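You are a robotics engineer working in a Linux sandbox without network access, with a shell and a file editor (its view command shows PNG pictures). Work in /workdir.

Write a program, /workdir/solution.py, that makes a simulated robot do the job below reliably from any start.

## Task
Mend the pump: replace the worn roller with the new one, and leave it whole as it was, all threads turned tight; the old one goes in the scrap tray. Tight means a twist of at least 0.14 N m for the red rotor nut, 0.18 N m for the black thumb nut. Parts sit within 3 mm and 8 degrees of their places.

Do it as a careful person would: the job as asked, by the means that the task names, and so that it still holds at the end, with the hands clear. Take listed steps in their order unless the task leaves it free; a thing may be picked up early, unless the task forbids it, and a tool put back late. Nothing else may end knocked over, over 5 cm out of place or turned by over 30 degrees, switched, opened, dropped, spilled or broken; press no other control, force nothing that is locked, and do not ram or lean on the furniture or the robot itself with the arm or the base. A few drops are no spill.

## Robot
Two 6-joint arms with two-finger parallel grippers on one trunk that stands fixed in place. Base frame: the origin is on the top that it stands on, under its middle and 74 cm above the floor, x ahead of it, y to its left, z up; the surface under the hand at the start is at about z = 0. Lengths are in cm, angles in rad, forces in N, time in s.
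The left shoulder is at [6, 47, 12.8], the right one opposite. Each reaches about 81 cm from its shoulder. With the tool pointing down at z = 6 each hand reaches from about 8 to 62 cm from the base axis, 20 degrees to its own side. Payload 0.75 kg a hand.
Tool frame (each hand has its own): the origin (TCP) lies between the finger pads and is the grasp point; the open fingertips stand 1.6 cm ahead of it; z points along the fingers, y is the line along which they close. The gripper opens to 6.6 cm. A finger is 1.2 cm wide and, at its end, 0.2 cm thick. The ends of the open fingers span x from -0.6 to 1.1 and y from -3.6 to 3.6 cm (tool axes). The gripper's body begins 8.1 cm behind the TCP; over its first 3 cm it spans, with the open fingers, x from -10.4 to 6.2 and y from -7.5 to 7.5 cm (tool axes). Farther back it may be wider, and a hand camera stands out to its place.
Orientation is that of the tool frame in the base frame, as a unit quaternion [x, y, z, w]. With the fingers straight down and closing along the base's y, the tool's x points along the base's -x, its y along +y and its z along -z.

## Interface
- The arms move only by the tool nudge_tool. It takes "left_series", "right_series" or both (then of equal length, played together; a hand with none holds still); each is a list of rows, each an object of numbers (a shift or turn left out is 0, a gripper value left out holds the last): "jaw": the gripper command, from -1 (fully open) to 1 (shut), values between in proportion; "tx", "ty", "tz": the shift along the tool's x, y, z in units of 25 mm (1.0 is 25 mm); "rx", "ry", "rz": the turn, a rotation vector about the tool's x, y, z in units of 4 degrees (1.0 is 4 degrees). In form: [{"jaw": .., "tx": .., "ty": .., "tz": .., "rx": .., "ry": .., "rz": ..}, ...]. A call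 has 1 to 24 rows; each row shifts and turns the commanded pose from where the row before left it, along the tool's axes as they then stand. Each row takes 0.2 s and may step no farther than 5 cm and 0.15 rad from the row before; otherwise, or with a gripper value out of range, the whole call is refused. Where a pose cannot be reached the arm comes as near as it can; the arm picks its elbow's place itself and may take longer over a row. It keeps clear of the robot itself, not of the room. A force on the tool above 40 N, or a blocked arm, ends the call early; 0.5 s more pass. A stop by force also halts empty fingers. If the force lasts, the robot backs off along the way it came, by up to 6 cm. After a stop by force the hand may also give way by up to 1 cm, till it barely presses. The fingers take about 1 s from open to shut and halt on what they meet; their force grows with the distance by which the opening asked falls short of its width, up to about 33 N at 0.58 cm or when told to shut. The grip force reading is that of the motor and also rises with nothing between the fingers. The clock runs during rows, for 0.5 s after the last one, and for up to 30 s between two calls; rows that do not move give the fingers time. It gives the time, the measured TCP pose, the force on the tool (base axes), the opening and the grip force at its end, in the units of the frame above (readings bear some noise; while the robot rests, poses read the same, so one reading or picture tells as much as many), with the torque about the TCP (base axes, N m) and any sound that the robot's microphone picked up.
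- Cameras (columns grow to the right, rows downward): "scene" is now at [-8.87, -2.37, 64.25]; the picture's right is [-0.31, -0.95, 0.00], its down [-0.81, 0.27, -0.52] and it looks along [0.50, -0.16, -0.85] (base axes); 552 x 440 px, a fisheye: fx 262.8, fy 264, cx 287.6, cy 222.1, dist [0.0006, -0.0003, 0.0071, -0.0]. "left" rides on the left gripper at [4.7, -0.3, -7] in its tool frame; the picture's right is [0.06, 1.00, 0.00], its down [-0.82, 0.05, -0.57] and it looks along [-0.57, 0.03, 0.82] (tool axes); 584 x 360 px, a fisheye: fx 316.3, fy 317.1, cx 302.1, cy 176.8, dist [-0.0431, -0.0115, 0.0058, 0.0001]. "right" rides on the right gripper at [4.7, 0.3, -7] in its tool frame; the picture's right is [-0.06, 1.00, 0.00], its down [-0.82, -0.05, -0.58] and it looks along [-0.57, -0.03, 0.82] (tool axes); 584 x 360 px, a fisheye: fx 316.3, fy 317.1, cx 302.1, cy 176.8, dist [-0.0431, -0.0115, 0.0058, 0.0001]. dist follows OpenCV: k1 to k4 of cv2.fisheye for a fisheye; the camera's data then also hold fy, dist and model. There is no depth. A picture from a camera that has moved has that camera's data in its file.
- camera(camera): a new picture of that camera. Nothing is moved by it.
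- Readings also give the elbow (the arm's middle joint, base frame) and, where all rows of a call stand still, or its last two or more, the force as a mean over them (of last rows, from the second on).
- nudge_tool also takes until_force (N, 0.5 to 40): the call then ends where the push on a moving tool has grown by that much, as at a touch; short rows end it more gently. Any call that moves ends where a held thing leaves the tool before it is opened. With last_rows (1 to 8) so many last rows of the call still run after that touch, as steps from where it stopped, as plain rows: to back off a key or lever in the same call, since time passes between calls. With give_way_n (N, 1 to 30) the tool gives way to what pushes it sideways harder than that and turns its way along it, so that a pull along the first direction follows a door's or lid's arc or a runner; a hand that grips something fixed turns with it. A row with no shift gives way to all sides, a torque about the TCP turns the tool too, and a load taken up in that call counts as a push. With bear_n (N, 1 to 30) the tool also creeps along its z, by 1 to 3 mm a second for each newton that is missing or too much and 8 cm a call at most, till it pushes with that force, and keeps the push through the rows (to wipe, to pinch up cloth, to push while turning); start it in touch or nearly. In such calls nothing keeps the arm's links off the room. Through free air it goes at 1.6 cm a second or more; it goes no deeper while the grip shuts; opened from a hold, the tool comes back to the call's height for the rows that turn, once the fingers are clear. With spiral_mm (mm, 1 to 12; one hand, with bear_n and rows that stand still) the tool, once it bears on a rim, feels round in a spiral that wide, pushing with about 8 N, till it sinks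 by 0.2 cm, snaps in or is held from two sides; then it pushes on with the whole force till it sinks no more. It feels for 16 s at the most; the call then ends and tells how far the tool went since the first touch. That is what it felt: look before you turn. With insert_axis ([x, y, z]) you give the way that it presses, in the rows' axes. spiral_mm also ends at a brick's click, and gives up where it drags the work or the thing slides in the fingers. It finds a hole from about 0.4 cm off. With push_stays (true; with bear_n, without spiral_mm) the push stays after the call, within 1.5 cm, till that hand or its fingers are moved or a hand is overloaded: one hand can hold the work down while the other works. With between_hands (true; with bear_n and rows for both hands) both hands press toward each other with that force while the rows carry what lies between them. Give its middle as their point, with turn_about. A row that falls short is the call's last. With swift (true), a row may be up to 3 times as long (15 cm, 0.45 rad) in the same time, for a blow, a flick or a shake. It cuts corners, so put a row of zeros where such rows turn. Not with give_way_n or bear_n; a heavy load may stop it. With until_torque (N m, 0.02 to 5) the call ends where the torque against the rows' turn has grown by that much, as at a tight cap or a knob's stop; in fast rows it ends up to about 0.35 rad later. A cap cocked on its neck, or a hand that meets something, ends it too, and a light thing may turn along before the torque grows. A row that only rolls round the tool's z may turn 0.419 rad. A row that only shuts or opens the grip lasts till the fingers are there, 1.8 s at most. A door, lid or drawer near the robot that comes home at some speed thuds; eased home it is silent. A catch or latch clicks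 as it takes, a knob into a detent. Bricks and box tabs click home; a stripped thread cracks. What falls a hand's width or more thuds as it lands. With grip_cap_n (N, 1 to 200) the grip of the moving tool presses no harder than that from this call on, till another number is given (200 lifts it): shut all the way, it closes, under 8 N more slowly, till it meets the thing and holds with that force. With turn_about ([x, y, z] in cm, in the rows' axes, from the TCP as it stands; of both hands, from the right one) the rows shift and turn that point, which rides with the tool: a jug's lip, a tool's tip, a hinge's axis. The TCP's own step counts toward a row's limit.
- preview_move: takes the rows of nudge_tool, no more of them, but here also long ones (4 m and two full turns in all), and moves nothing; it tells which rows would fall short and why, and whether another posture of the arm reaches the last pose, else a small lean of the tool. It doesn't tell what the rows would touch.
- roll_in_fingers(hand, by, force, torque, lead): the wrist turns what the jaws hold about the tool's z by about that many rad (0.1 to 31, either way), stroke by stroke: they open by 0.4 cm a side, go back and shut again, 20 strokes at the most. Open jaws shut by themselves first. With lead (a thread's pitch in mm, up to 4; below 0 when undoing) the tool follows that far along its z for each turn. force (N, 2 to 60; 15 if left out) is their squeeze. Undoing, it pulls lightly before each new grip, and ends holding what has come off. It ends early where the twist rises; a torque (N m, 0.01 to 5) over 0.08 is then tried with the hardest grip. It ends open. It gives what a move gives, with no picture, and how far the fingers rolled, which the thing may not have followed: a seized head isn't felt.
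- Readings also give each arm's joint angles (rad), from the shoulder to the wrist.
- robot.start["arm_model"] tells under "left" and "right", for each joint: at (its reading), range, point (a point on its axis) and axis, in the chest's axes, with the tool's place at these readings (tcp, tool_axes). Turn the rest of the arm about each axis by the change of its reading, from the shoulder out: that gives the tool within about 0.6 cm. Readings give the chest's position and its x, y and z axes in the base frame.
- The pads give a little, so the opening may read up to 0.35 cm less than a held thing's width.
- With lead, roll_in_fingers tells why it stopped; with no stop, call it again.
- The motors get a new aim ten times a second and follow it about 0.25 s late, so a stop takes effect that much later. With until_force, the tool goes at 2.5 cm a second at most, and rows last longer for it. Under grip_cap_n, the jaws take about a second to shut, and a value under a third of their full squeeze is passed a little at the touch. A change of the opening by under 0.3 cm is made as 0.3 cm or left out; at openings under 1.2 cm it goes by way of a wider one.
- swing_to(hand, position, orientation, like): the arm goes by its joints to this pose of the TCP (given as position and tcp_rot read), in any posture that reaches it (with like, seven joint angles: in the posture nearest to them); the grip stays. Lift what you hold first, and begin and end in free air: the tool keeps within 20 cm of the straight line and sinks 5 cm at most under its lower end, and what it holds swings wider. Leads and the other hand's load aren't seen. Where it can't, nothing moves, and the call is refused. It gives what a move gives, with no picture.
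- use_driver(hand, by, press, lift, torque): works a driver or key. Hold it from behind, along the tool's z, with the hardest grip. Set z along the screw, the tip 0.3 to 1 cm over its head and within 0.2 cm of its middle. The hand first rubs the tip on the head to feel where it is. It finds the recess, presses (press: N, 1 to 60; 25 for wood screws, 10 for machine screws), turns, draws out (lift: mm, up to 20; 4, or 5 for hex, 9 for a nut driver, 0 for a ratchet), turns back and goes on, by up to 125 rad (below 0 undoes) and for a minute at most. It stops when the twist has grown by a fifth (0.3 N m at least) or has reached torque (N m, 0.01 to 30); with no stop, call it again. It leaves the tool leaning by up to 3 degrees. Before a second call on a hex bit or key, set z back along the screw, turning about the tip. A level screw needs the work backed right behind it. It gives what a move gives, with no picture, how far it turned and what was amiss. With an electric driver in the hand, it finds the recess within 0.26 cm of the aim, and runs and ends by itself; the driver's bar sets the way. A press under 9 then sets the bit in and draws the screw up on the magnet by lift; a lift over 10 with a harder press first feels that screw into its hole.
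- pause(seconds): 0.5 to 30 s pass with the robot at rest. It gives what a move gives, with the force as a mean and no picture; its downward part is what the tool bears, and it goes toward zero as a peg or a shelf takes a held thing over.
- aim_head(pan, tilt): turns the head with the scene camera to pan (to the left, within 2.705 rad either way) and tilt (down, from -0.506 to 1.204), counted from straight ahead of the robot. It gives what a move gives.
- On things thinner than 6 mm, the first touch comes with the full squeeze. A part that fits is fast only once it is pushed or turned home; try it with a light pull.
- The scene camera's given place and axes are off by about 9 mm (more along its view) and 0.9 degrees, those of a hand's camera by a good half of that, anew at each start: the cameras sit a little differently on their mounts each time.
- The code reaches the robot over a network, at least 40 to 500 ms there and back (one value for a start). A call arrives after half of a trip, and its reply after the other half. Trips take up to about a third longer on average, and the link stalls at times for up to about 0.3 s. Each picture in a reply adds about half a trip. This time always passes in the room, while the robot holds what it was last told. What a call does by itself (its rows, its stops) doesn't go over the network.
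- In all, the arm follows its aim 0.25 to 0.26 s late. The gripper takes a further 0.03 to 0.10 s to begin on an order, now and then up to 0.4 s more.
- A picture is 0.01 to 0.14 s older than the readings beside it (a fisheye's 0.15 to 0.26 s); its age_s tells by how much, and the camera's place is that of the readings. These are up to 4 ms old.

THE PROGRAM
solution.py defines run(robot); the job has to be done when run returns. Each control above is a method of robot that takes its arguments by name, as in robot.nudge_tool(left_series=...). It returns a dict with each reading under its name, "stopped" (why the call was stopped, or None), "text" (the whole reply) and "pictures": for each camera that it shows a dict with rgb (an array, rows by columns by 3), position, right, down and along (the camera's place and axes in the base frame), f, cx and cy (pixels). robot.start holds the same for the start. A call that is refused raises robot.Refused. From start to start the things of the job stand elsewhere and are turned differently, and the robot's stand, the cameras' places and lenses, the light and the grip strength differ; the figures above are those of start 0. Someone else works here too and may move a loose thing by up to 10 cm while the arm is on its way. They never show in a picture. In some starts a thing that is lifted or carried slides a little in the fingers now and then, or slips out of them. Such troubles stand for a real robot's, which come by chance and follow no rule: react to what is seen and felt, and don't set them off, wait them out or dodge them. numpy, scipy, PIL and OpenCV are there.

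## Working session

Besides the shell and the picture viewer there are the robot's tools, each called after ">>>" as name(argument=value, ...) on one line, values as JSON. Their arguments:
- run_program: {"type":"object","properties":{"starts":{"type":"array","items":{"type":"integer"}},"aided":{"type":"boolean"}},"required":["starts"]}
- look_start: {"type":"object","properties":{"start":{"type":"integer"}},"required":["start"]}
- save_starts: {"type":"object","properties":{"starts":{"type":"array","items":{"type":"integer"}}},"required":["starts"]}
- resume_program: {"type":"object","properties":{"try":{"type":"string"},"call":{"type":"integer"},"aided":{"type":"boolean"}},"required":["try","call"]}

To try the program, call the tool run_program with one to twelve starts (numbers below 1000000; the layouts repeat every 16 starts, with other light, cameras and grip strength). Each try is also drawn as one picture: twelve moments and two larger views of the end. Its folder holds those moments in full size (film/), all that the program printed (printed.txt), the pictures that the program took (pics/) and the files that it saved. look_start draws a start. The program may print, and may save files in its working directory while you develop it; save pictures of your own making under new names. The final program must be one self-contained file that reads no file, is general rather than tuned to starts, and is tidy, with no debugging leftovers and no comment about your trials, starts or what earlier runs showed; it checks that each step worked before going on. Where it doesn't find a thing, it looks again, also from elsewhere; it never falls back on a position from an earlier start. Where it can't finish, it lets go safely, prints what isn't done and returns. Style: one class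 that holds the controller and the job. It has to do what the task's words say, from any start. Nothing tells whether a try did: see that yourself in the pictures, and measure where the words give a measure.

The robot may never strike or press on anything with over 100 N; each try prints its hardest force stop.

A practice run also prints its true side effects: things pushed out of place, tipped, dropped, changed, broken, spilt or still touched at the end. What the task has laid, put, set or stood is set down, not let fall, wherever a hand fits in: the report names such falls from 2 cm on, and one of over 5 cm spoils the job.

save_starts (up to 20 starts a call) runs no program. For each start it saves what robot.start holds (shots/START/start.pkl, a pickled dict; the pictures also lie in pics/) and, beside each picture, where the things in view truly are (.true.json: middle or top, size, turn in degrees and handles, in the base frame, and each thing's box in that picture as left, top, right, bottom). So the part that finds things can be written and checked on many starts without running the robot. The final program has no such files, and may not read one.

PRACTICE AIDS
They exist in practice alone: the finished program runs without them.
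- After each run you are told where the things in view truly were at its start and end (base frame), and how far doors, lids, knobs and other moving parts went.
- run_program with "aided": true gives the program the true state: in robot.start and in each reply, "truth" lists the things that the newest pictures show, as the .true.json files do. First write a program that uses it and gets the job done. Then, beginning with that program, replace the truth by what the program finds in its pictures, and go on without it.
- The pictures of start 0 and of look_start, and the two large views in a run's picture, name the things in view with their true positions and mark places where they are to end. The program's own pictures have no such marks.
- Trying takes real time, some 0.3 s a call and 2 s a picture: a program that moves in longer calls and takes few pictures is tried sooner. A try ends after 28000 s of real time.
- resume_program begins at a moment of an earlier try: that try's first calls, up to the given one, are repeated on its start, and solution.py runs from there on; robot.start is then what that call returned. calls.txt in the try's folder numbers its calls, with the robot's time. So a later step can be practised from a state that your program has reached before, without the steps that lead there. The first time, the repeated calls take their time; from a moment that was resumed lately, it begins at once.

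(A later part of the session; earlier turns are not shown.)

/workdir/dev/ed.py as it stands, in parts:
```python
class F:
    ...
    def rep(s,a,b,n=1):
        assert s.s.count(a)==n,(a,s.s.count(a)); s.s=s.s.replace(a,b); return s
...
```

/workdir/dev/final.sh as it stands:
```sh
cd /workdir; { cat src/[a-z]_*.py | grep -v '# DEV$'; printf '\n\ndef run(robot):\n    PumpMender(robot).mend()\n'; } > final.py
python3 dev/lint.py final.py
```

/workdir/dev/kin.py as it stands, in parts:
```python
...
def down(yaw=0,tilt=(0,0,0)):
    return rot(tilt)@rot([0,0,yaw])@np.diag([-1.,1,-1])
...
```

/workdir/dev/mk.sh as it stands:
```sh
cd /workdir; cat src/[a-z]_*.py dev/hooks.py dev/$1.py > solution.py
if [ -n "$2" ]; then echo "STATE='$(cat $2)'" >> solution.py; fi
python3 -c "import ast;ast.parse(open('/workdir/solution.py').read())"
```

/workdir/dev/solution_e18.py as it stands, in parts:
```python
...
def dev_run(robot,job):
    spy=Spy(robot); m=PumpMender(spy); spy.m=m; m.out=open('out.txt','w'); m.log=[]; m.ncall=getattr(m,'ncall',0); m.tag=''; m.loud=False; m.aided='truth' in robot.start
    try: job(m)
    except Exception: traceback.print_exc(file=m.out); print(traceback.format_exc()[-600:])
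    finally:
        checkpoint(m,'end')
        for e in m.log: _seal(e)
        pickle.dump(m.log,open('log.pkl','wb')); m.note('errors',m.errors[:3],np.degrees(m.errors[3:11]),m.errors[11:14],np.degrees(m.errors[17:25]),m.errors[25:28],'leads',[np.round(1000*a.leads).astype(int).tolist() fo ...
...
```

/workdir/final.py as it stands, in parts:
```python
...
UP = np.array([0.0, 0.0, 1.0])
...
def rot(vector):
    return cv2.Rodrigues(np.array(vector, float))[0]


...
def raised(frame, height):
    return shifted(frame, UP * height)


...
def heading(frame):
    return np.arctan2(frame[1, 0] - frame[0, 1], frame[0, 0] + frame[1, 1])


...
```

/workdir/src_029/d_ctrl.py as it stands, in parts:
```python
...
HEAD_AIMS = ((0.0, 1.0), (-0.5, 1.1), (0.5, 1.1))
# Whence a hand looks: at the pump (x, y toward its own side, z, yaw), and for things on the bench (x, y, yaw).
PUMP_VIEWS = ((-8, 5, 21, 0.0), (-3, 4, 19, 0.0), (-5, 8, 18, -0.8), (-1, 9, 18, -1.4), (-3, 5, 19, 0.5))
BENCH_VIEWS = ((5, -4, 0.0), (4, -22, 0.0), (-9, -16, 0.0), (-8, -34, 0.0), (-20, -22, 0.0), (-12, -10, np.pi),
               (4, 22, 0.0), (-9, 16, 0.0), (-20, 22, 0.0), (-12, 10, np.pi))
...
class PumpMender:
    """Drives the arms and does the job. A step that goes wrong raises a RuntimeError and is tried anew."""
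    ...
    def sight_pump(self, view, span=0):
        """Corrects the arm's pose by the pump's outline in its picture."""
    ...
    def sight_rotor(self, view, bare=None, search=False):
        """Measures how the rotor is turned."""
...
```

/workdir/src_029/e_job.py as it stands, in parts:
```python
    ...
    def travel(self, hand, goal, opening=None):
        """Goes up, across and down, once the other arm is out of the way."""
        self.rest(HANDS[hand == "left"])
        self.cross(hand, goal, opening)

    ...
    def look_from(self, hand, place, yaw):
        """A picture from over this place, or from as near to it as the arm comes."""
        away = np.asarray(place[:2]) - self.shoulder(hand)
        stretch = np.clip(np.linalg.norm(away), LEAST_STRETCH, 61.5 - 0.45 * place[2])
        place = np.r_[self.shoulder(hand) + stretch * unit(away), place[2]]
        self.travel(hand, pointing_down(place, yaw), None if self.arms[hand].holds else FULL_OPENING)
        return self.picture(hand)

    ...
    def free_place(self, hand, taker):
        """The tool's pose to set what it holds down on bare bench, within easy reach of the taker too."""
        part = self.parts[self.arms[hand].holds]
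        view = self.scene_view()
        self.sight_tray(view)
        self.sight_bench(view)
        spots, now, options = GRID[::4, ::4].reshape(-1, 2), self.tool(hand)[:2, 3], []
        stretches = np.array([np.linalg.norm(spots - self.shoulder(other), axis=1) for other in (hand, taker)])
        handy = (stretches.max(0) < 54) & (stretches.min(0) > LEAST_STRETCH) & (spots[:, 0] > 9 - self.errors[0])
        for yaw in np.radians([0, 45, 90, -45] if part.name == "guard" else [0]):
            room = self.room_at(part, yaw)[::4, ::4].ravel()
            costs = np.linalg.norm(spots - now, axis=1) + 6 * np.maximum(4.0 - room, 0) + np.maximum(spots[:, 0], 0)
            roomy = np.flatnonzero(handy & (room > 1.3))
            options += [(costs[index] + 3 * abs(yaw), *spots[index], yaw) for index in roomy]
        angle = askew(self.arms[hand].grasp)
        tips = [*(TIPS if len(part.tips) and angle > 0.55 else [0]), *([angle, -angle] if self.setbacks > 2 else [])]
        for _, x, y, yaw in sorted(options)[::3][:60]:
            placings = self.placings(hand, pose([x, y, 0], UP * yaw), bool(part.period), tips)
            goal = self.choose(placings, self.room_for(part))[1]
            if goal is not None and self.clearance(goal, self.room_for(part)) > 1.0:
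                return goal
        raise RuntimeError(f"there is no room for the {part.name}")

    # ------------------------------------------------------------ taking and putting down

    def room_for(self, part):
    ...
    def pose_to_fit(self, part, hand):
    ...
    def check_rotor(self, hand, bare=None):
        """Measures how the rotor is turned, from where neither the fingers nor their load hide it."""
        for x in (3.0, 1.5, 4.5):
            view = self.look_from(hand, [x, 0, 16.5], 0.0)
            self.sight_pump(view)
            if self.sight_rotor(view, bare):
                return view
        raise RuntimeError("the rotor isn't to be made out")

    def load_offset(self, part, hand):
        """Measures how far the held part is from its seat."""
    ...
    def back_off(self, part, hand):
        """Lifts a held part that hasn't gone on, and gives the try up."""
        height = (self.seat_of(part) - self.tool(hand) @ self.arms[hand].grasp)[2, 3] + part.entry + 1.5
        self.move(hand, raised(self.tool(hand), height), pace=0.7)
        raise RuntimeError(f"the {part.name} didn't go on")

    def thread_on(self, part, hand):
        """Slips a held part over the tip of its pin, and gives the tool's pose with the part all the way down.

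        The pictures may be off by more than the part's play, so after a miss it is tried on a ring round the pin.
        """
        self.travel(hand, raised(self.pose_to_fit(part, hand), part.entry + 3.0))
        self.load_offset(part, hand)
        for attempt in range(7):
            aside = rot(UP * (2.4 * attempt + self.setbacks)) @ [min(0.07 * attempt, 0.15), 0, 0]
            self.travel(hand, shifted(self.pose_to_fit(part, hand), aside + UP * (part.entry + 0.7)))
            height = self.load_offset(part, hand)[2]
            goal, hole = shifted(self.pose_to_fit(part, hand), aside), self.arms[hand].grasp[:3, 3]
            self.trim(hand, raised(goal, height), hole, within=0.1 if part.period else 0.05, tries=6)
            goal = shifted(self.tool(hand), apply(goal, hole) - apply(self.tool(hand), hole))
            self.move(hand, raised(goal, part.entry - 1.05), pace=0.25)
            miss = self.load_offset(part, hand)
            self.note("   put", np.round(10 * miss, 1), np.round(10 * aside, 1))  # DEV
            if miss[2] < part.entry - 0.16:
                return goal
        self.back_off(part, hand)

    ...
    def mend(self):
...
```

```bash
cd /workdir; cat > dev/t48.py <<'E'
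from ed import F
with F('/workdir/src/e_job.py') as f:
    f.rep('''        """Measures how the rotor is turned, from where neither the fingers nor their load hide it."""
        for x in (3.0, 1.5, 4.5):
            view = self.look_from(hand, [x, 0, 16.5], 0.0)
            self.sight_pump(view)
            if self.sight_rotor(view, bare):
                return view
''','''        """Measures how the rotor is turned, from where neither the fingers nor their load hide it."""
        side = 1 if hand == "left" else -1
        for x, y in ROTOR_VIEWS:
            view = self.look_from(hand, [x - 0.4 * self.setbacks, side * y, 16.5 + 0.8 * self.setbacks], 0.0)
            self.sight_pump(view)
            if self.sight_rotor(view, bare):
                return
''')
    f.rep('''        The pictures may be off by more than the part's play, so after a miss it is tried on a ring round the pin.
        """
        self.travel(hand, raised(self.pose_to_fit(part, hand), part.entry + 3.0))
        self.load_offset(part, hand)
        for attempt in range(7):
            aside = rot(UP * (2.4 * attempt + self.setbacks)) @ [min(0.07 * attempt, 0.15), 0, 0]
''','''        The pictures may be off by more than the part's play, so after a miss it is tried on a ring round the pin,
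        less the drift that the hand has shown on its way down.
        """
        self.travel(hand, raised(self.pose_to_fit(part, hand), part.entry + 3.0))
        self.load_offset(part, hand)
        drift = np.zeros(3)
        for attempt in range(7):
            aside = rot(UP * (2.4 * attempt + self.setbacks)) @ [min(0.07 * attempt, 0.15), 0, 0] - drift
''')
    f.rep('''                return goal
        self.back_off(part, hand)

    def put_on''','''                return goal
            drift[:2] += (np.clip(miss - aside, -0.2, 0.2) - drift)[:2] / (attempt + 1.5)
        self.back_off(part, hand)

    def put_on''')
with F('/workdir/src/d_ctrl.py') as f:
    f.rep('''# Whence a hand looks: at the pump (x, y toward its own side, z, yaw), and for things on the bench (x, y, yaw).
''','''# Whence a hand looks: at the pump (x, y toward its own side, z, yaw), at the rotor past its load (x, y likewise),
# and for things on the bench (x, y, yaw).
''')
    f.rep('''BENCH_VIEWS = ''','''ROTOR_VIEWS = ((1.2, 7.0), (3.0, 0.0), (1.2, -7.0))
BENCH_VIEWS = ''')
E
dev/R t48.py; cat > dev/e19.py <<'E'

# measures the rotor from every viewpoint and logs the truth beside it
_cr=PumpMender.check_rotor
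def _cr2(self,hand,bare=None):
    side=1 if hand=='left' else -1; before=self.rotor.copy()
    for x,y in ROTOR_VIEWS[:0:-1]:
        v=self.look_from(hand,[x,side*y,16.5],0.0); ok=self.sight_pump(v); r=self.sight_rotor(v,bare)
        self.note('   ROT',bare is not None,(x,y),ok,r,round(np.degrees(heading(self.rotor)),1),[t['yaw']+90 for t in self._truth or [] if t['name']=='steel rotor']); self.rotor=before
    _cr(self,hand,bare)
    self.note('   ROT',bare is not None,ROTOR_VIEWS[0],True,True,round(np.degrees(heading(self.rotor)),1),[t['yaw']+90 for t in self._truth or [] if t['name']=='steel rotor'])
PumpMender.check_rotor=_cr2
def run(robot): dev_run(robot,lambda m:m.mend())
E
sh dev/mk.sh e19
```

```text
Traceback (most recent call last):
  File "/workdir/dev/t48.py", line 2, in <module>
    with F('/workdir/src/e_job.py') as f:
         ~^^^^^^^^^^^^^^^^^^^^^^^^^
  File "/workdir/dev/ed.py", line 2, in __init__
    def __init__(s,p): s.p='/workdir/'+p; s.s=open(s.p).read()
                                              ~~~~^^^^^
FileNotFoundError: [Errno 2] No such file or directory: '/workdir//workdir/src/e_job.py'
```

>>> run_program(starts=[108,110,112,113,114,115,118,33,61,59], aided=true)

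```text
start 108: the program ran to its end; ended at 418 s after 180 calls; force stops 0; side effects: pump roller0 is still touched; picture: runs/031_start108/film.png
truly, at the start (base frame, cm): steel rotor middle [29.7, -2.0, 7.3], turned -90.0 degrees; roller middle [29.0, -16.5, 1.1], turned -167.0 degrees; roller middle [29.7, -0.1, 7.3], turned -90.0 degrees; blue rotor disc middle [29.7, -2.0, 8.9], turned -90.0 degrees; amber pump guard middle [29.7, -2.0, 11.7], turned -90.0 degrees; black thumb nut middle [29.7, 4.0, 13.0], turned -90.0 degrees; black thumb nut middle [29.7, -8.0, 13.0], turned -90.0 degrees; worn roller middle [27.8, -2.0, 7.3], turned -90.0 degrees; scrap tray top [23.1, -26.8, 0.4], turned -12.0 degrees; yellow piston middle [32.2, 44.8, 4.0], turned 90.0 degrees; filling nozzle middle [27.2, 44.8, 3.4], turned 90.0 degrees; red piston middle [32.2, 40.0, 4.0], turned 90.0 degrees; filling nozzle middle [27.2, 40.0, 3.4], turned 90.0 degrees; green piston middle [32.2, 35.2, 4.0], turned 90.0 degrees; filling nozzle middle [27.2, 35.2, 3.4], turned 90.0 degrees; leaflet middle [49.8, -13.3, 13.3], turned -83.0 degrees
truly, at the end (base frame, cm): steel rotor middle [29.7, -2.0, 7.3], turned -90.0 degrees; roller middle [29.0, -16.4, 4.2], turned -167.0 degrees; amber pump guard middle [16.0, -2.2, 0.4], turned -90.0 degrees; red rotor nut middle [15.1, -16.2, 0.9], turned 59.0 degrees; black thumb nut middle [22.6, 11.8, 0.9], turned 108.0 degrees; black thumb nut middle [22.1, -16.2, 0.9], turned 95.0 degrees; worn roller middle [23.2, -27.0, 1.5], turned -29.0 degrees; scrap tray top [23.1, -26.8, 0.4], turned -12.0 degrees; scrap tray middle [23.1, -26.8, 1.4], turned -12.0 degrees; leaflet middle [49.8, -13.3, 13.3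], turned -83.0 degrees; green piston middle [32.2, 35.2, 4.0], turned 90.0 degrees; filling nozzle middle [27.2, 35.2, 3.4], turned 90.0 degrees; red piston middle [32.2, 40.0, 4.0], turned 90.0 degrees; filling nozzle middle [27.2, 40.0, 3.4], turned 90.0 degrees; yellow piston middle [32.2, 44.8, 4.0], turned 90.0 degrees; filling nozzle middle [27.2, 44.8, 3.4], turned 90.0 degrees
ttempt(*steps[0]):
                    ~~~~~~~~~~~~^^^^^^^^^^^
  File "solution.py", line 1773, in attempt
    step(*arguments)
    ~~~~^^^^^^^^^^^^
  File "solution.py", line 1738, in refit
    self.put_on(part, hand)
    ~~~~~~~~~~~^^^^^^^^^^^^
  File "solution.py", line 1585, in put_on
    self.check_rotor(hand, self.worn_pin if part.name == "new roller" else None)
    ~~~~~~~~~~~~~~~~^^^^^^^^^^^^^^^^^^^^^^^^^^^^^^^^^^^^^^^^^^^^^^^^^^^^^^^^^^^^
  File "solution.py", line 1858, in _cr2
    for x,y in ROTOR_VIEWS[:0:-1]:
               ^^^^^^^^^^^
NameError: name 'ROTOR_VIEWS' is not defined

start 110: the program ran to its end; ended at 415 s after 219 calls; force stops 0; side effects: pump roller0 is still touched; picture: runs/031_start110/film.png
truly, at the start (base frame, cm): steel rotor middle [34.7, -2.0, 7.3], turned -90.0 degrees; roller middle [45.1, 2.3, 1.1], turned -150.0 degrees; blue rotor disc middle [34.7, -2.0, 8.9], turned -90.0 degrees; amber pump guard middle [34.7, -2.0, 11.7], turned -90.0 degrees; black thumb nut middle [34.7, 4.0, 13.0], turned -90.0 degrees; black thumb nut middle [34.7, -8.0, 13.0], turned -90.0 degrees; worn roller middle [32.8, -2.0, 7.3], turned -90.0 degrees; scrap tray top [39.1, -19.8, 0.4], turned 19.0 degrees; scrap tray middle [39.1, -19.8, 1.4], turned 19.0 degrees; filling nozzle middle [32.2, 35.2, 3.4], turned 90.0 degrees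; green piston middle [37.2, 35.2, 4.0], turned 90.0 degrees; leaflet middle [58.6, -2.0, 13.3], turned -90.0 degrees; filling nozzle middle [32.2, 40.0, 3.4], turned 90.0 degrees; red piston middle [37.2, 40.0, 4.0], turned 90.0 degrees; purple nozzle cap middle [24.7, 40.0, 0.8], turned 90.0 degrees; grey parts block middle [34.7, 40.0, 1.4], turned -90.0 degrees
truly, at the end (base frame, cm): steel rotor middle [34.7, -2.0, 7.3], turned -94.0 degrees; roller middle [12.6, 3.8, 4.0], turned 165.0 degrees; roller middle [34.6, -3.9, 7.3], turned -95.0 degrees; roller middle [36.6, -2.1, 7.3], turned -94.0 degrees; roller middle [34.9, -0.1, 7.3], turned -93.0 degrees; amber pump guard middle [20.7, -2.0, 0.4], turned -90.0 degrees; red rotor nut middle [20.9, -15.8, 0.9], turned 84.0 degrees; black thumb nut middle [27.7, 11.9, 0.9], turned 100.0 degrees; black thumb nut middle [27.7, -15.8, 0.9], turned 103.0 degrees; worn roller middle [38.8, -19.9, 1.5], turned -144.0 degrees; scrap tray top [39.1, -19.8, 0.4], turned 19.0 degrees; filling nozzle middle [32.2, 35.2, 3.4], turned 90.0 degrees; green piston middle [37.2, 35.2, 4.0], turned 90.0 degrees; filling nozzle middle [32.2, 40.0, 3.4], turned 90.0 degrees; red piston middle [37.2, 40.0, 4.0], turned 90.0 degrees; filling nozzle middle [32.2, 44.8, 3.4], turned 90.0 degrees
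ttempt(*steps[0]):
                    ~~~~~~~~~~~~^^^^^^^^^^^
  File "solution.py", line 1773, in attempt
    step(*arguments)
    ~~~~^^^^^^^^^^^^
  File "solution.py", line 1738, in refit
    self.put_on(part, hand)
    ~~~~~~~~~~~^^^^^^^^^^^^
  File "solution.py", line 1585, in put_on
    self.check_rotor(hand, self.worn_pin if part.name == "new roller" else None)
    ~~~~~~~~~~~~~~~~^^^^^^^^^^^^^^^^^^^^^^^^^^^^^^^^^^^^^^^^^^^^^^^^^^^^^^^^^^^^
  File "solution.py", line 1858, in _cr2
    for x,y in ROTOR_VIEWS[:0:-1]:
               ^^^^^^^^^^^
NameError: name 'ROTOR_VIEWS' is not defined

start 112: the program ran to its end; ended at 464 s after 227 calls; force stops 0; side effects: pump roller0 is still touched; picture: runs/031_start112/film.png
truly, at the start (base frame, cm): steel rotor middle [29.7, 3.0, 7.3], turned -90.0 degrees; roller middle [38.5, -5.6, 1.1], turned 44.0 degrees; blue rotor disc middle [29.7, 3.0, 8.9], turned -90.0 degrees; amber pump guard middle [29.7, 3.0, 11.7], turned -90.0 degrees; black thumb nut middle [29.7, 9.0, 13.0], turned -90.0 degrees; black thumb nut middle [29.7, -3.0, 13.0], turned -90.0 degrees; worn roller middle [27.8, 3.0, 7.3], turned -90.0 degrees; scrap tray top [30.2, -16.6, 0.4], turned -41.0 degrees; scrap tray middle [30.2, -16.6, 1.4], turned -41.0 degrees; leaflet middle [51.5, 9.6, 13.3], turned -90.0 degrees; filling nozzle middle [27.2, 40.2, 3.4], turned 90.0 degrees; green piston middle [32.2, 40.2, 4.0], turned 90.0 degrees; filling nozzle middle [27.2, 45.0, 3.4], turned 90.0 degrees; red piston middle [32.2, 45.0, 4.0], turned 90.0 degrees; grey parts block middle [29.7, 45.0, 1.4], turned -90.0 degrees
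truly, at the end (base frame, cm): steel rotor middle [29.7, 3.1, 7.3], turned -93.0 degrees; roller middle [9.7, -6.4, 4.1], turned -30.0 degrees; roller middle [29.6, 1.2, 7.3], turned -93.0 degrees; roller middle [31.6, 3.0, 7.3], turned -93.0 degrees; roller middle [29.8, 4.9, 7.3], turned -92.0 degrees; blue rotor disc middle [14.6, 17.8, 0.4], turned -90.0 degrees; amber pump guard middle [15.6, 3.1, 0.4], turned -90.0 degrees; red rotor nut middle [30.7, 20.9, 0.9], turned -45.0 degrees; black thumb nut middle [23.7, 18.1, 0.9], turned 103.0 degrees; black thumb nut middle [20.8, -10.0, 0.9], turned 75.0 degrees; worn roller middle [30.4, -16.5, 1.5], turned -99.0 degrees; scrap tray top [30.2, -16.6, 0.4], turned -41.0 degrees; yellow pump cylinder middle [-7.3, -13.5, 2.8], turned -86.0 degrees; scrap tray middle [30.2, -16.6, 1.4], turned -41.0 degrees; leaflet middle [51.5, 9.6, 13.3], turned -90.0 degrees
ttempt(*steps[0]):
                    ~~~~~~~~~~~~^^^^^^^^^^^
  File "solution.py", line 1773, in attempt
    step(*arguments)
    ~~~~^^^^^^^^^^^^
  File "solution.py", line 1738, in refit
    self.put_on(part, hand)
    ~~~~~~~~~~~^^^^^^^^^^^^
  File "solution.py", line 1585, in put_on
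    self.check_rotor(hand, self.worn_pin if part.name == "new roller" else None)
    ~~~~~~~~~~~~~~~~^^^^^^^^^^^^^^^^^^^^^^^^^^^^^^^^^^^^^^^^^^^^^^^^^^^^^^^^^^^^
  File "solution.py", line 1858, in _cr2
    for x,y in ROTOR_VIEWS[:0:-1]:
               ^^^^^^^^^^^
NameError: name 'ROTOR_VIEWS' is not defined

start 113: the program ran to its end; ended at 392 s after 193 calls; force stops 0; side effects: pump roller0 is still touched; picture: runs/031_start113/film.png
truly, at the start (base frame, cm): steel rotor middle [29.7, -7.0, 7.3], turned -90.0 degrees; roller middle [8.6, -7.2, 1.1], turned -86.0 degrees; blue rotor disc middle [29.7, -7.0, 8.9], turned -90.0 degrees; amber pump guard middle [29.7, -7.0, 11.7], turned -90.0 degrees; black thumb nut middle [29.7, -1.0, 13.0], turned -90.0 degrees; black thumb nut middle [29.7, -13.0, 13.0], turned -90.0 degrees; scrap tray top [31.8, -25.9, 0.4], turned -110.0 degrees; yellow piston middle [32.2, 39.8, 4.0], turned 90.0 degrees; leaflet middle [53.5, 59.0, 13.3], turned -90.0 degrees; red piston middle [32.2, 35.0, 4.0], turned 90.0 degrees; filling nozzle middle [27.2, 39.8, 3.4], turned 90.0 degrees; filling nozzle middle [27.2, 35.0, 3.4], turned 90.0 degrees; scrap tray middle [31.8, -25.9, 1.4], turned -110.0 degrees; green piston middle [32.2, 30.2, 4.0], turned 90.0 degrees; grey parts block middle [29.7, 35.0, 1.4], turned -90.0 degrees; filling nozzle middle [27.2, 30.2, 3.4], turned 90.0 degrees
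truly, at the end (base frame, cm): steel rotor middle [29.7, -7.0, 7.3], turned -92.0 degrees; roller middle [8.5, -7.3, 4.3], turned -86.0 degrees; roller middle [29.9, -5.1, 7.3], turned -91.0 degrees; blue rotor disc middle [35.3, -41.6, 0.4], turned -91.0 degrees; amber pump guard middle [12.0, -17.1, 0.4], turned -135.0 degrees; black thumb nut middle [17.9, 1.9, 0.9], turned 55.0 degrees; black thumb nut middle [22.1, -21.9, 0.9], turned 34.0 degrees; worn roller middle [31.8, -25.9, 1.5], turned -108.0 degrees; scrap tray top [31.9, -25.9, 0.4], turned -110.0 degrees; green piston middle [32.2, 30.2, 4.0], turned 90.0 degrees; red piston middle [32.2, 35.0, 4.0], turned 90.0 degrees; filling nozzle middle [27.2, 30.2, 3.4], turned 90.0 degrees; filling nozzle middle [27.2, 35.0, 3.4], turned 90.0 degrees; yellow piston middle [32.2, 39.8, 4.0], turned 90.0 degrees; yellow pump cylinder middle [-7.3, -23.5, 2.8], turned -86.0 degrees; filling nozzle middle [27.2, 39.8, 3.4], turned 90.0 degrees
ttempt(*steps[0]):
                    ~~~~~~~~~~~~^^^^^^^^^^^
  File "solution.py", line 1773, in attempt
    step(*arguments)
    ~~~~^^^^^^^^^^^^
  File "solution.py", line 1738, in refit
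    self.put_on(part, hand)
    ~~~~~~~~~~~^^^^^^^^^^^^
  File "solution.py", line 1585, in put_on
    self.check_rotor(hand, self.worn_pin if part.name == "new roller" else None)
    ~~~~~~~~~~~~~~~~^^^^^^^^^^^^^^^^^^^^^^^^^^^^^^^^^^^^^^^^^^^^^^^^^^^^^^^^^^^^
  File "solution.py", line 1858, in _cr2
    for x,y in ROTOR_VIEWS[:0:-1]:
               ^^^^^^^^^^^
NameError: name 'ROTOR_VIEWS' is not defined

start 114: the program ran to its end; ended at 428 s after 212 calls; force stops 0; side effects: pump roller0 is still touched; picture: runs/031_start114/film.png
truly, at the start (base frame, cm): steel rotor middle [29.7, 3.0, 7.3], turned -90.0 degrees; roller middle [38.5, 6.0, 1.1], turned -127.0 degrees; blue rotor disc middle [29.7, 3.0, 8.9], turned -90.0 degrees; amber pump guard middle [29.7, 3.0, 11.7], turned -90.0 degrees; black thumb nut middle [29.7, 9.0, 13.0], turned -90.0 degrees; black thumb nut middle [29.7, -3.0, 13.0], turned -90.0 degrees; worn roller middle [27.8, 3.0, 7.3], turned -90.0 degrees; scrap tray top [19.9, -13.8, 0.4], turned 153.0 degrees; scrap tray middle [19.9, -13.8, 1.4], turned 153.0 degrees; leaflet middle [52.2, 3.7, 13.3], turned -89.0 degrees; filling nozzle middle [27.2, 40.2, 3.4], turned 90.0 degrees; green piston middle [32.2, 40.2, 4.0], turned 90.0 degrees; filling nozzle middle [27.2, 45.0, 3.4], turned 90.0 degrees; red piston middle [32.2, 45.0, 4.0], turned 90.0 degrees; yellow pump cylinder middle [-7.3, -13.5, 2.8], turned -86.0 degrees; grey parts block middle [29.7, 45.0, 1.4], turned -90.0 degrees
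truly, at the end (base frame, cm): steel rotor middle [29.7, 3.0, 7.3], turned -89.0 degrees; roller middle [38.5, 5.9, 4.1], turned -127.0 degrees; roller middle [29.7, 1.1, 7.3], turned -89.0 degrees; roller middle [31.6, 3.0, 7.3], turned -89.0 degrees; roller middle [29.7, 4.9, 7.3], turned -89.0 degrees; blue rotor disc middle [30.9, 28.9, 0.4], turned -90.0 degrees; amber pump guard middle [15.9, 11.0, 0.4], turned -90.0 degrees; red rotor nut middle [31.8, 19.9, 0.9], turned 121.0 degrees; black thumb nut middle [23.9, 17.9, 0.9], turned 106.0 degrees; black thumb nut middle [16.6, -1.9, 0.9], turned 57.0 degrees; worn roller middle [19.7, -13.5, 1.5], turned -87.0 degrees; scrap tray top [19.9, -13.8, 0.4], turned 153.0 degrees; leaflet middle [52.2, 3.7, 13.3], turned -89.0 degrees; scrap tray middle [19.9, -13.8, 1.4], turned 153.0 degrees; green piston middle [32.2, 40.2, 4.0], turned 90.0 degrees; filling nozzle middle [27.2, 40.2, 3.4], turned 90.0 degrees
ttempt(*steps[0]):
                    ~~~~~~~~~~~~^^^^^^^^^^^
  File "solution.py", line 1773, in attempt
    step(*arguments)
    ~~~~^^^^^^^^^^^^
  File "solution.py", line 1738, in refit
    self.put_on(part, hand)
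    ~~~~~~~~~~~^^^^^^^^^^^^
  File "solution.py", line 1585, in put_on
    self.check_rotor(hand, self.worn_pin if part.name == "new roller" else None)
    ~~~~~~~~~~~~~~~~^^^^^^^^^^^^^^^^^^^^^^^^^^^^^^^^^^^^^^^^^^^^^^^^^^^^^^^^^^^^
  File "solution.py", line 1858, in _cr2
    for x,y in ROTOR_VIEWS[:0:-1]:
               ^^^^^^^^^^^
NameError: name 'ROTOR_VIEWS' is not defined

start 115: the program ran to its end; ended at 435 s after 216 calls; force stops 0; side effects: pump roller0 is still touched; picture: runs/031_start115/film.png
truly, at the start (base frame, cm): steel rotor middle [29.7, 3.0, 7.3], turned -90.0 degrees; roller middle [20.8, 6.4, 1.1], turned 77.0 degrees; blue rotor disc middle [29.7, 3.0, 8.9], turned -90.0 degrees; amber pump guard middle [29.7, 3.0, 11.7], turned -90.0 degrees; black thumb nut middle [29.7, 9.0, 13.0], turned -90.0 degrees; black thumb nut middle [29.7, -3.0, 13.0], turned -90.0 degrees; worn roller middle [27.8, 3.0, 7.3], turned -90.0 degrees; scrap tray top [23.4, -15.1, 0.4], turned -126.0 degrees; scrap tray middle [23.4, -15.1, 1.4], turned -126.0 degrees; green piston middle [32.2, 40.2, 4.0], turned 90.0 degrees; leaflet middle [53.6, 3.0, 13.3], turned -90.0 degrees; filling nozzle middle [27.2, 40.2, 3.4], turned 90.0 degrees; red piston middle [32.2, 45.0, 4.0], turned 90.0 degrees; filling nozzle middle [27.2, 45.0, 3.4], turned 90.0 degrees; grey parts block middle [29.7, 45.0, 1.4], turned -90.0 degrees; yellow piston middle [32.2, 49.8, 4.0], turned 90.0 degrees
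truly, at the end (base frame, cm): steel rotor middle [29.7, 3.0, 7.3], turned -90.0 degrees; roller middle [21.0, 6.4, 4.1], turned 77.0 degrees; roller middle [29.7, 1.1, 7.3], turned -90.0 degrees; roller middle [31.6, 3.0, 7.3], turned -90.0 degrees; roller middle [29.7, 4.9, 7.3], turned -90.0 degrees; blue rotor disc middle [29.8, 23.0, 0.4], turned -90.0 degrees; amber pump guard middle [13.8, 12.9, 0.4], turned -90.0 degrees; red rotor nut middle [13.9, -0.1, 0.9], turned -35.0 degrees; black thumb nut middle [22.8, 16.9, 0.9], turned 102.0 degrees; black thumb nut middle [17.7, -5.8, 0.9], turned 55.0 degrees; worn roller middle [23.2, -14.8, 1.5], turned 54.0 degrees; scrap tray top [23.4, -15.1, 0.4], turned -126.0 degrees; scrap tray middle [23.4, -15.1, 1.4], turned -126.0 degrees; leaflet middle [53.6, 3.0, 13.3], turned -90.0 degrees; yellow pump cylinder middle [-7.3, -13.5, 2.8], turned -86.0 degrees; filling nozzle middle [27.2, 40.2, 3.4], turned 90.0 degrees
ttempt(*steps[0]):
                    ~~~~~~~~~~~~^^^^^^^^^^^
  File "solution.py", line 1773, in attempt
    step(*arguments)
    ~~~~^^^^^^^^^^^^
  File "solution.py", line 1738, in refit
    self.put_on(part, hand)
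    ~~~~~~~~~~~^^^^^^^^^^^^
  File "solution.py", line 1585, in put_on
    self.check_rotor(hand, self.worn_pin if part.name == "new roller" else None)
    ~~~~~~~~~~~~~~~~^^^^^^^^^^^^^^^^^^^^^^^^^^^^^^^^^^^^^^^^^^^^^^^^^^^^^^^^^^^^
  File "solution.py", line 1858, in _cr2
    for x,y in ROTOR_VIEWS[:0:-1]:
               ^^^^^^^^^^^
NameError: name 'ROTOR_VIEWS' is not defined

start 118: the program ran to its end; ended at 450 s after 184 calls; force stops 0; side effects: pump roller0 is still touched; picture: runs/031_start118/film.png
truly, at the start (base frame, cm): steel rotor middle [34.7, -7.0, 7.3], turned -90.0 degrees; roller middle [35.9, -21.9, 1.1], turned -122.0 degrees; blue rotor disc middle [34.7, -7.0, 8.9], turned -90.0 degrees; amber pump guard middle [34.7, -7.0, 11.7], turned -90.0 degrees; black thumb nut middle [34.7, -1.0, 13.0], turned -90.0 degrees; black thumb nut middle [34.7, -13.0, 13.0], turned -90.0 degrees; worn roller middle [32.8, -7.0, 7.3], turned -90.0 degrees; scrap tray top [40.6, -34.5, 0.4], turned -84.0 degrees; leaflet middle [52.5, -4.0, 13.3], turned -86.0 degrees; scrap tray middle [40.6, -34.5, 1.4], turned -84.0 degrees; filling nozzle middle [32.2, 30.2, 3.4], turned 90.0 degrees; green piston middle [37.2, 30.2, 4.0], turned 90.0 degrees; filling nozzle middle [32.2, 35.0, 3.4], turned 90.0 degrees; red piston middle [37.2, 35.0, 4.0], turned 90.0 degrees; grey parts block middle [34.7, 35.0, 1.4], turned -90.0 degrees; purple nozzle cap middle [24.7, 35.0, 0.8], turned 90.0 degrees
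truly, at the end (base frame, cm): steel rotor middle [34.7, -6.9, 7.3], turned -91.0 degrees; roller middle [35.9, -21.9, 4.0], turned -122.0 degrees; blue rotor disc middle [16.7, 6.4, 0.4], turned -90.0 degrees; amber pump guard middle [20.6, -13.8, 0.4], turned -89.0 degrees; red rotor nut middle [14.7, -1.9, 0.9], turned 86.0 degrees; black thumb nut middle [21.7, -0.9, 0.9], turned 59.0 degrees; black thumb nut middle [28.7, -21.8, 0.9], turned -4.0 degrees; worn roller middle [40.0, -34.6, 1.5], turned 88.0 degrees; scrap tray top [40.6, -34.5, 0.4], turned -84.0 degrees; scrap tray middle [40.6, -34.5, 1.4], turned -84.0 degrees; filling nozzle middle [32.2, 30.2, 3.4], turned 90.0 degrees; filling nozzle middle [32.2, 35.0, 3.4], turned 90.0 degrees; green piston middle [37.2, 30.2, 4.0], turned 90.0 degrees; red piston middle [37.2, 35.0, 4.0], turned 90.0 degrees; filling nozzle middle [32.2, 39.8, 3.4], turned 90.0 degrees; yellow piston middle [37.2, 39.8, 4.0], turned 90.0 degrees
ttempt(*steps[0]):
                    ~~~~~~~~~~~~^^^^^^^^^^^
  File "solution.py", line 1773, in attempt
    step(*arguments)
    ~~~~^^^^^^^^^^^^
  File "solution.py", line 1738, in refit
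    self.put_on(part, hand)
    ~~~~~~~~~~~^^^^^^^^^^^^
  File "solution.py", line 1585, in put_on
    self.check_rotor(hand, self.worn_pin if part.name == "new roller" else None)
    ~~~~~~~~~~~~~~~~^^^^^^^^^^^^^^^^^^^^^^^^^^^^^^^^^^^^^^^^^^^^^^^^^^^^^^^^^^^^
  File "solution.py", line 1858, in _cr2
    for x,y in ROTOR_VIEWS[:0:-1]:
               ^^^^^^^^^^^
NameError: name 'ROTOR_VIEWS' is not defined

start 33: the program ran to its end; ended at 367 s after 181 calls; force stops 0; side effects: pump roller0 is still touched; picture: runs/031_start33/film.png
truly, at the start (base frame, cm): steel rotor middle [29.7, -7.0, 7.3], turned -90.0 degrees; roller middle [8.6, -7.2, 1.1], turned -86.0 degrees; blue rotor disc middle [29.7, -7.0, 8.9], turned -90.0 degrees; amber pump guard middle [29.7, -7.0, 11.7], turned -90.0 degrees; black thumb nut middle [29.7, -1.0, 13.0], turned -90.0 degrees; black thumb nut middle [29.7, -13.0, 13.0], turned -90.0 degrees; scrap tray top [31.8, -25.9, 0.4], turned -110.0 degrees; yellow piston middle [32.2, 39.8, 4.0], turned 90.0 degrees; leaflet middle [53.5, 59.0, 13.3], turned -90.0 degrees; red piston middle [32.2, 35.0, 4.0], turned 90.0 degrees; filling nozzle middle [27.2, 39.8, 3.4], turned 90.0 degrees; scrap tray middle [31.8, -25.9, 1.4], turned -110.0 degrees; filling nozzle middle [27.2, 35.0, 3.4], turned 90.0 degrees; green piston middle [32.2, 30.2, 4.0], turned 90.0 degrees; grey parts block middle [29.7, 35.0, 1.4], turned -90.0 degrees; filling nozzle middle [27.2, 30.2, 3.4], turned 90.0 degrees
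truly, at the end (base frame, cm): steel rotor middle [29.7, -7.0, 7.3], turned -86.0 degrees; roller middle [8.6, -7.3, 4.1], turned -86.0 degrees; roller middle [29.8, -8.9, 7.3], turned -86.0 degrees; roller middle [29.6, -5.1, 7.3], turned -86.0 degrees; blue rotor disc middle [35.0, -40.6, 0.4], turned -91.0 degrees; amber pump guard middle [15.8, -10.1, 0.4], turned -90.0 degrees; red rotor nut middle [10.9, 6.1, 0.9], turned -3.0 degrees; black thumb nut middle [17.9, 2.9, 0.9], turned 55.0 degrees; black thumb nut middle [21.7, -21.9, 0.9], turned 35.0 degrees; worn roller middle [31.7, -25.9, 1.5], turned -105.0 degrees; scrap tray top [31.9, -25.9, 0.4], turned -110.0 degrees; green piston middle [32.2, 30.2, 4.0], turned 90.0 degrees; red piston middle [32.2, 35.0, 4.0], turned 90.0 degrees; filling nozzle middle [27.2, 30.2, 3.4], turned 90.0 degrees; filling nozzle middle [27.2, 35.0, 3.4], turned 90.0 degrees; yellow piston middle [32.2, 39.8, 4.0], turned 90.0 degrees
ttempt(*steps[0]):
                    ~~~~~~~~~~~~^^^^^^^^^^^
  File "solution.py", line 1773, in attempt
    step(*arguments)
    ~~~~^^^^^^^^^^^^
  File "solution.py", line 1738, in refit
    self.put_on(part, hand)
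    ~~~~~~~~~~~^^^^^^^^^^^^
  File "solution.py", line 1585, in put_on
    self.check_rotor(hand, self.worn_pin if part.name == "new roller" else None)
    ~~~~~~~~~~~~~~~~^^^^^^^^^^^^^^^^^^^^^^^^^^^^^^^^^^^^^^^^^^^^^^^^^^^^^^^^^^^^
  File "solution.py", line 1858, in _cr2
    for x,y in ROTOR_VIEWS[:0:-1]:
               ^^^^^^^^^^^
NameError: name 'ROTOR_VIEWS' is not defined

start 61: the program ran to its end; ended at 510 s after 238 calls; force stops 0; side effects: pump roller0 is still touched; picture: runs/031_start61/film.png
truly, at the start (base frame, cm): steel rotor middle [34.7, 3.0, 7.3], turned -90.0 degrees; roller middle [44.5, 2.1, 1.1], turned 138.0 degrees; blue rotor disc middle [34.7, 3.0, 8.9], turned -90.0 degrees; amber pump guard middle [34.7, 3.0, 11.7], turned -90.0 degrees; black thumb nut middle [34.7, 9.0, 13.0], turned -90.0 degrees; black thumb nut middle [34.7, -3.0, 13.0], turned -90.0 degrees; worn roller middle [32.8, 3.0, 7.3], turned -90.0 degrees; scrap tray top [18.3, -7.2, 0.4], turned -68.0 degrees; scrap tray middle [18.3, -7.2, 1.4], turned -68.0 degrees; filling nozzle middle [32.2, 40.2, 3.4], turned 90.0 degrees; green piston middle [37.2, 40.2, 4.0], turned 90.0 degrees; leaflet middle [58.6, 3.0, 13.3], turned -90.0 degrees; filling nozzle middle [32.2, 45.0, 3.4], turned 90.0 degrees; red piston middle [37.2, 45.0, 4.0], turned 90.0 degrees; yellow pump cylinder middle [-2.3, -13.5, 2.8], turned -86.0 degrees; grey parts block middle [34.7, 45.0, 1.4], turned -90.0 degrees
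truly, at the end (base frame, cm): steel rotor middle [34.7, 3.0, 7.3], turned -89.0 degrees; roller middle [41.8, 17.8, 4.0], turned 142.0 degrees; roller middle [34.7, 1.1, 7.3], turned -89.0 degrees; roller middle [36.6, 3.0, 7.3], turned -89.0 degrees; roller middle [34.7, 4.9, 7.3], turned -89.0 degrees; blue rotor disc middle [28.7, 25.7, 0.4], turned -90.0 degrees; amber pump guard middle [18.8, 10.9, 0.4], turned -90.0 degrees; red rotor nut middle [34.7, 19.8, 0.9], turned -32.0 degrees; black thumb nut middle [27.7, 16.9, 0.9], turned 101.0 degrees; black thumb nut middle [35.1, -13.8, 0.9], turned 57.0 degrees; worn roller middle [18.4, -7.3, 1.5], turned 99.0 degrees; scrap tray top [18.3, -7.2, 0.4], turned -68.0 degrees; leaflet middle [58.6, 3.0, 13.3], turned -90.0 degrees; green piston middle [37.2, 40.2, 4.0], turned 90.0 degrees; filling nozzle middle [32.2, 40.2, 3.4], turned 90.0 degrees; red piston middle [37.2, 45.0, 4.0], turned 90.0 degrees
ttempt(*steps[0]):
                    ~~~~~~~~~~~~^^^^^^^^^^^
  File "solution.py", line 1773, in attempt
    step(*arguments)
    ~~~~^^^^^^^^^^^^
  File "solution.py", line 1738, in refit
    self.put_on(part, hand)
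    ~~~~~~~~~~~^^^^^^^^^^^^
  File "solution.py", line 1585, in put_on
    self.check_rotor(hand, self.worn_pin if part.name == "new roller" else None)
    ~~~~~~~~~~~~~~~~^^^^^^^^^^^^^^^^^^^^^^^^^^^^^^^^^^^^^^^^^^^^^^^^^^^^^^^^^^^^
  File "solution.py", line 1858, in _cr2
    for x,y in ROTOR_VIEWS[:0:-1]:
               ^^^^^^^^^^^
NameError: name 'ROTOR_VIEWS' is not defined

start 59: the program ran to its end; ended at 445 s after 234 calls; force stops 0; side effects: pump roller0 is still touched; picture: runs/031_start59/film.png
truly, at the start (base frame, cm): steel rotor middle [34.7, 3.0, 7.3], turned -90.0 degrees; roller middle [39.3, 18.7, 1.1], turned 130.0 degrees; blue rotor disc middle [34.7, 3.0, 8.9], turned -90.0 degrees; amber pump guard middle [34.7, 3.0, 11.7], turned -90.0 degrees; black thumb nut middle [34.7, 9.0, 13.0], turned -90.0 degrees; black thumb nut middle [34.7, -3.0, 13.0], turned -90.0 degrees; worn roller middle [32.8, 3.0, 7.3], turned -90.0 degrees; scrap tray top [21.2, -13.4, 0.4], turned 123.0 degrees; scrap tray middle [21.2, -13.4, 1.4], turned 123.0 degrees; leaflet middle [54.0, -8.2, 13.3], turned -82.0 degrees; yellow pump cylinder middle [-2.3, -13.5, 2.8], turned -86.0 degrees; filling nozzle middle [32.2, 40.2, 3.4], turned 90.0 degrees; green piston middle [37.2, 40.2, 4.0], turned 90.0 degrees; filling nozzle middle [32.2, 45.0, 3.4], turned 90.0 degrees; red piston middle [37.2, 45.0, 4.0], turned 90.0 degrees
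truly, at the end (base frame, cm): steel rotor middle [34.7, 3.0, 7.3], turned -94.0 degrees; roller middle [29.1, 26.1, 4.0], turned 160.0 degrees; roller middle [34.6, 1.2, 7.3], turned -94.0 degrees; roller middle [36.6, 2.9, 7.3], turned -94.0 degrees; roller middle [34.9, 4.9, 7.3], turned -94.0 degrees; blue rotor disc middle [21.1, 20.0, 0.4], turned -90.0 degrees; amber pump guard middle [20.8, 5.2, 0.4], turned -90.0 degrees; red rotor nut middle [35.0, 23.1, 0.9], turned 66.0 degrees; black thumb nut middle [28.9, 18.0, 0.9], turned 98.0 degrees; black thumb nut middle [34.7, -14.1, 0.9], turned 63.0 degrees; worn roller middle [21.3, -13.4, 1.5], turned -176.0 degrees; scrap tray top [21.2, -13.3, 0.4], turned 123.0 degrees; filling nozzle middle [32.2, 40.2, 3.4], turned 90.0 degrees; green piston middle [37.2, 40.2, 4.0], turned 90.0 degrees; filling nozzle middle [32.2, 45.0, 3.4], turned 90.0 degrees; purple nozzle cap middle [24.7, 45.0, 0.8], turned 90.0 degrees
ttempt(*steps[0]):
                    ~~~~~~~~~~~~^^^^^^^^^^^
  File "solution.py", line 1773, in attempt
    step(*arguments)
    ~~~~^^^^^^^^^^^^
  File "solution.py", line 1738, in refit
    self.put_on(part, hand)
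    ~~~~~~~~~~~^^^^^^^^^^^^
  File "solution.py", line 1585, in put_on
    self.check_rotor(hand, self.worn_pin if part.name == "new roller" else None)
    ~~~~~~~~~~~~~~~~^^^^^^^^^^^^^^^^^^^^^^^^^^^^^^^^^^^^^^^^^^^^^^^^^^^^^^^^^^^^
  File "solution.py", line 1858, in _cr2
    for x,y in ROTOR_VIEWS[:0:-1]:
               ^^^^^^^^^^^
NameError: name 'ROTOR_VIEWS' is not defined
```

```bash
cd /workdir; sed -i "s#F('/workdir/#F('#" dev/t48.py; dev/R t48.py && grep -n "ROTOR_VIEWS\|drift" src/*.py && sh dev/final.sh && sh dev/mk.sh e19 && grep -c ROTOR_VIEWS solution.py
```

```text
src/d_ctrl.py:11:ROTOR_VIEWS = ((1.2, 7.0), (3.0, 0.0), (1.2, -7.0))
src/e_job.py:451:        for x, y in ROTOR_VIEWS:
src/e_job.py:477:        less the drift that the hand has shown on its way down.
src/e_job.py:481:        drift = np.zeros(3)
src/e_job.py:483:            aside = rot(UP * (2.4 * attempt + self.setbacks)) @ [min(0.07 * attempt, 0.15), 0, 0] - drift
src/e_job.py:494:            drift[:2] += (np.clip(miss - aside, -0.2, 0.2) - drift)[:2] / (attempt + 1.5)
unused in rows {'self'}
unused in best_fit {'self'}
unused in room_for {'self'}
unused in yaws_at_pump {'self'}
unused globals []
undefined set()
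unknown self attrs set()
1770 lines
4
```

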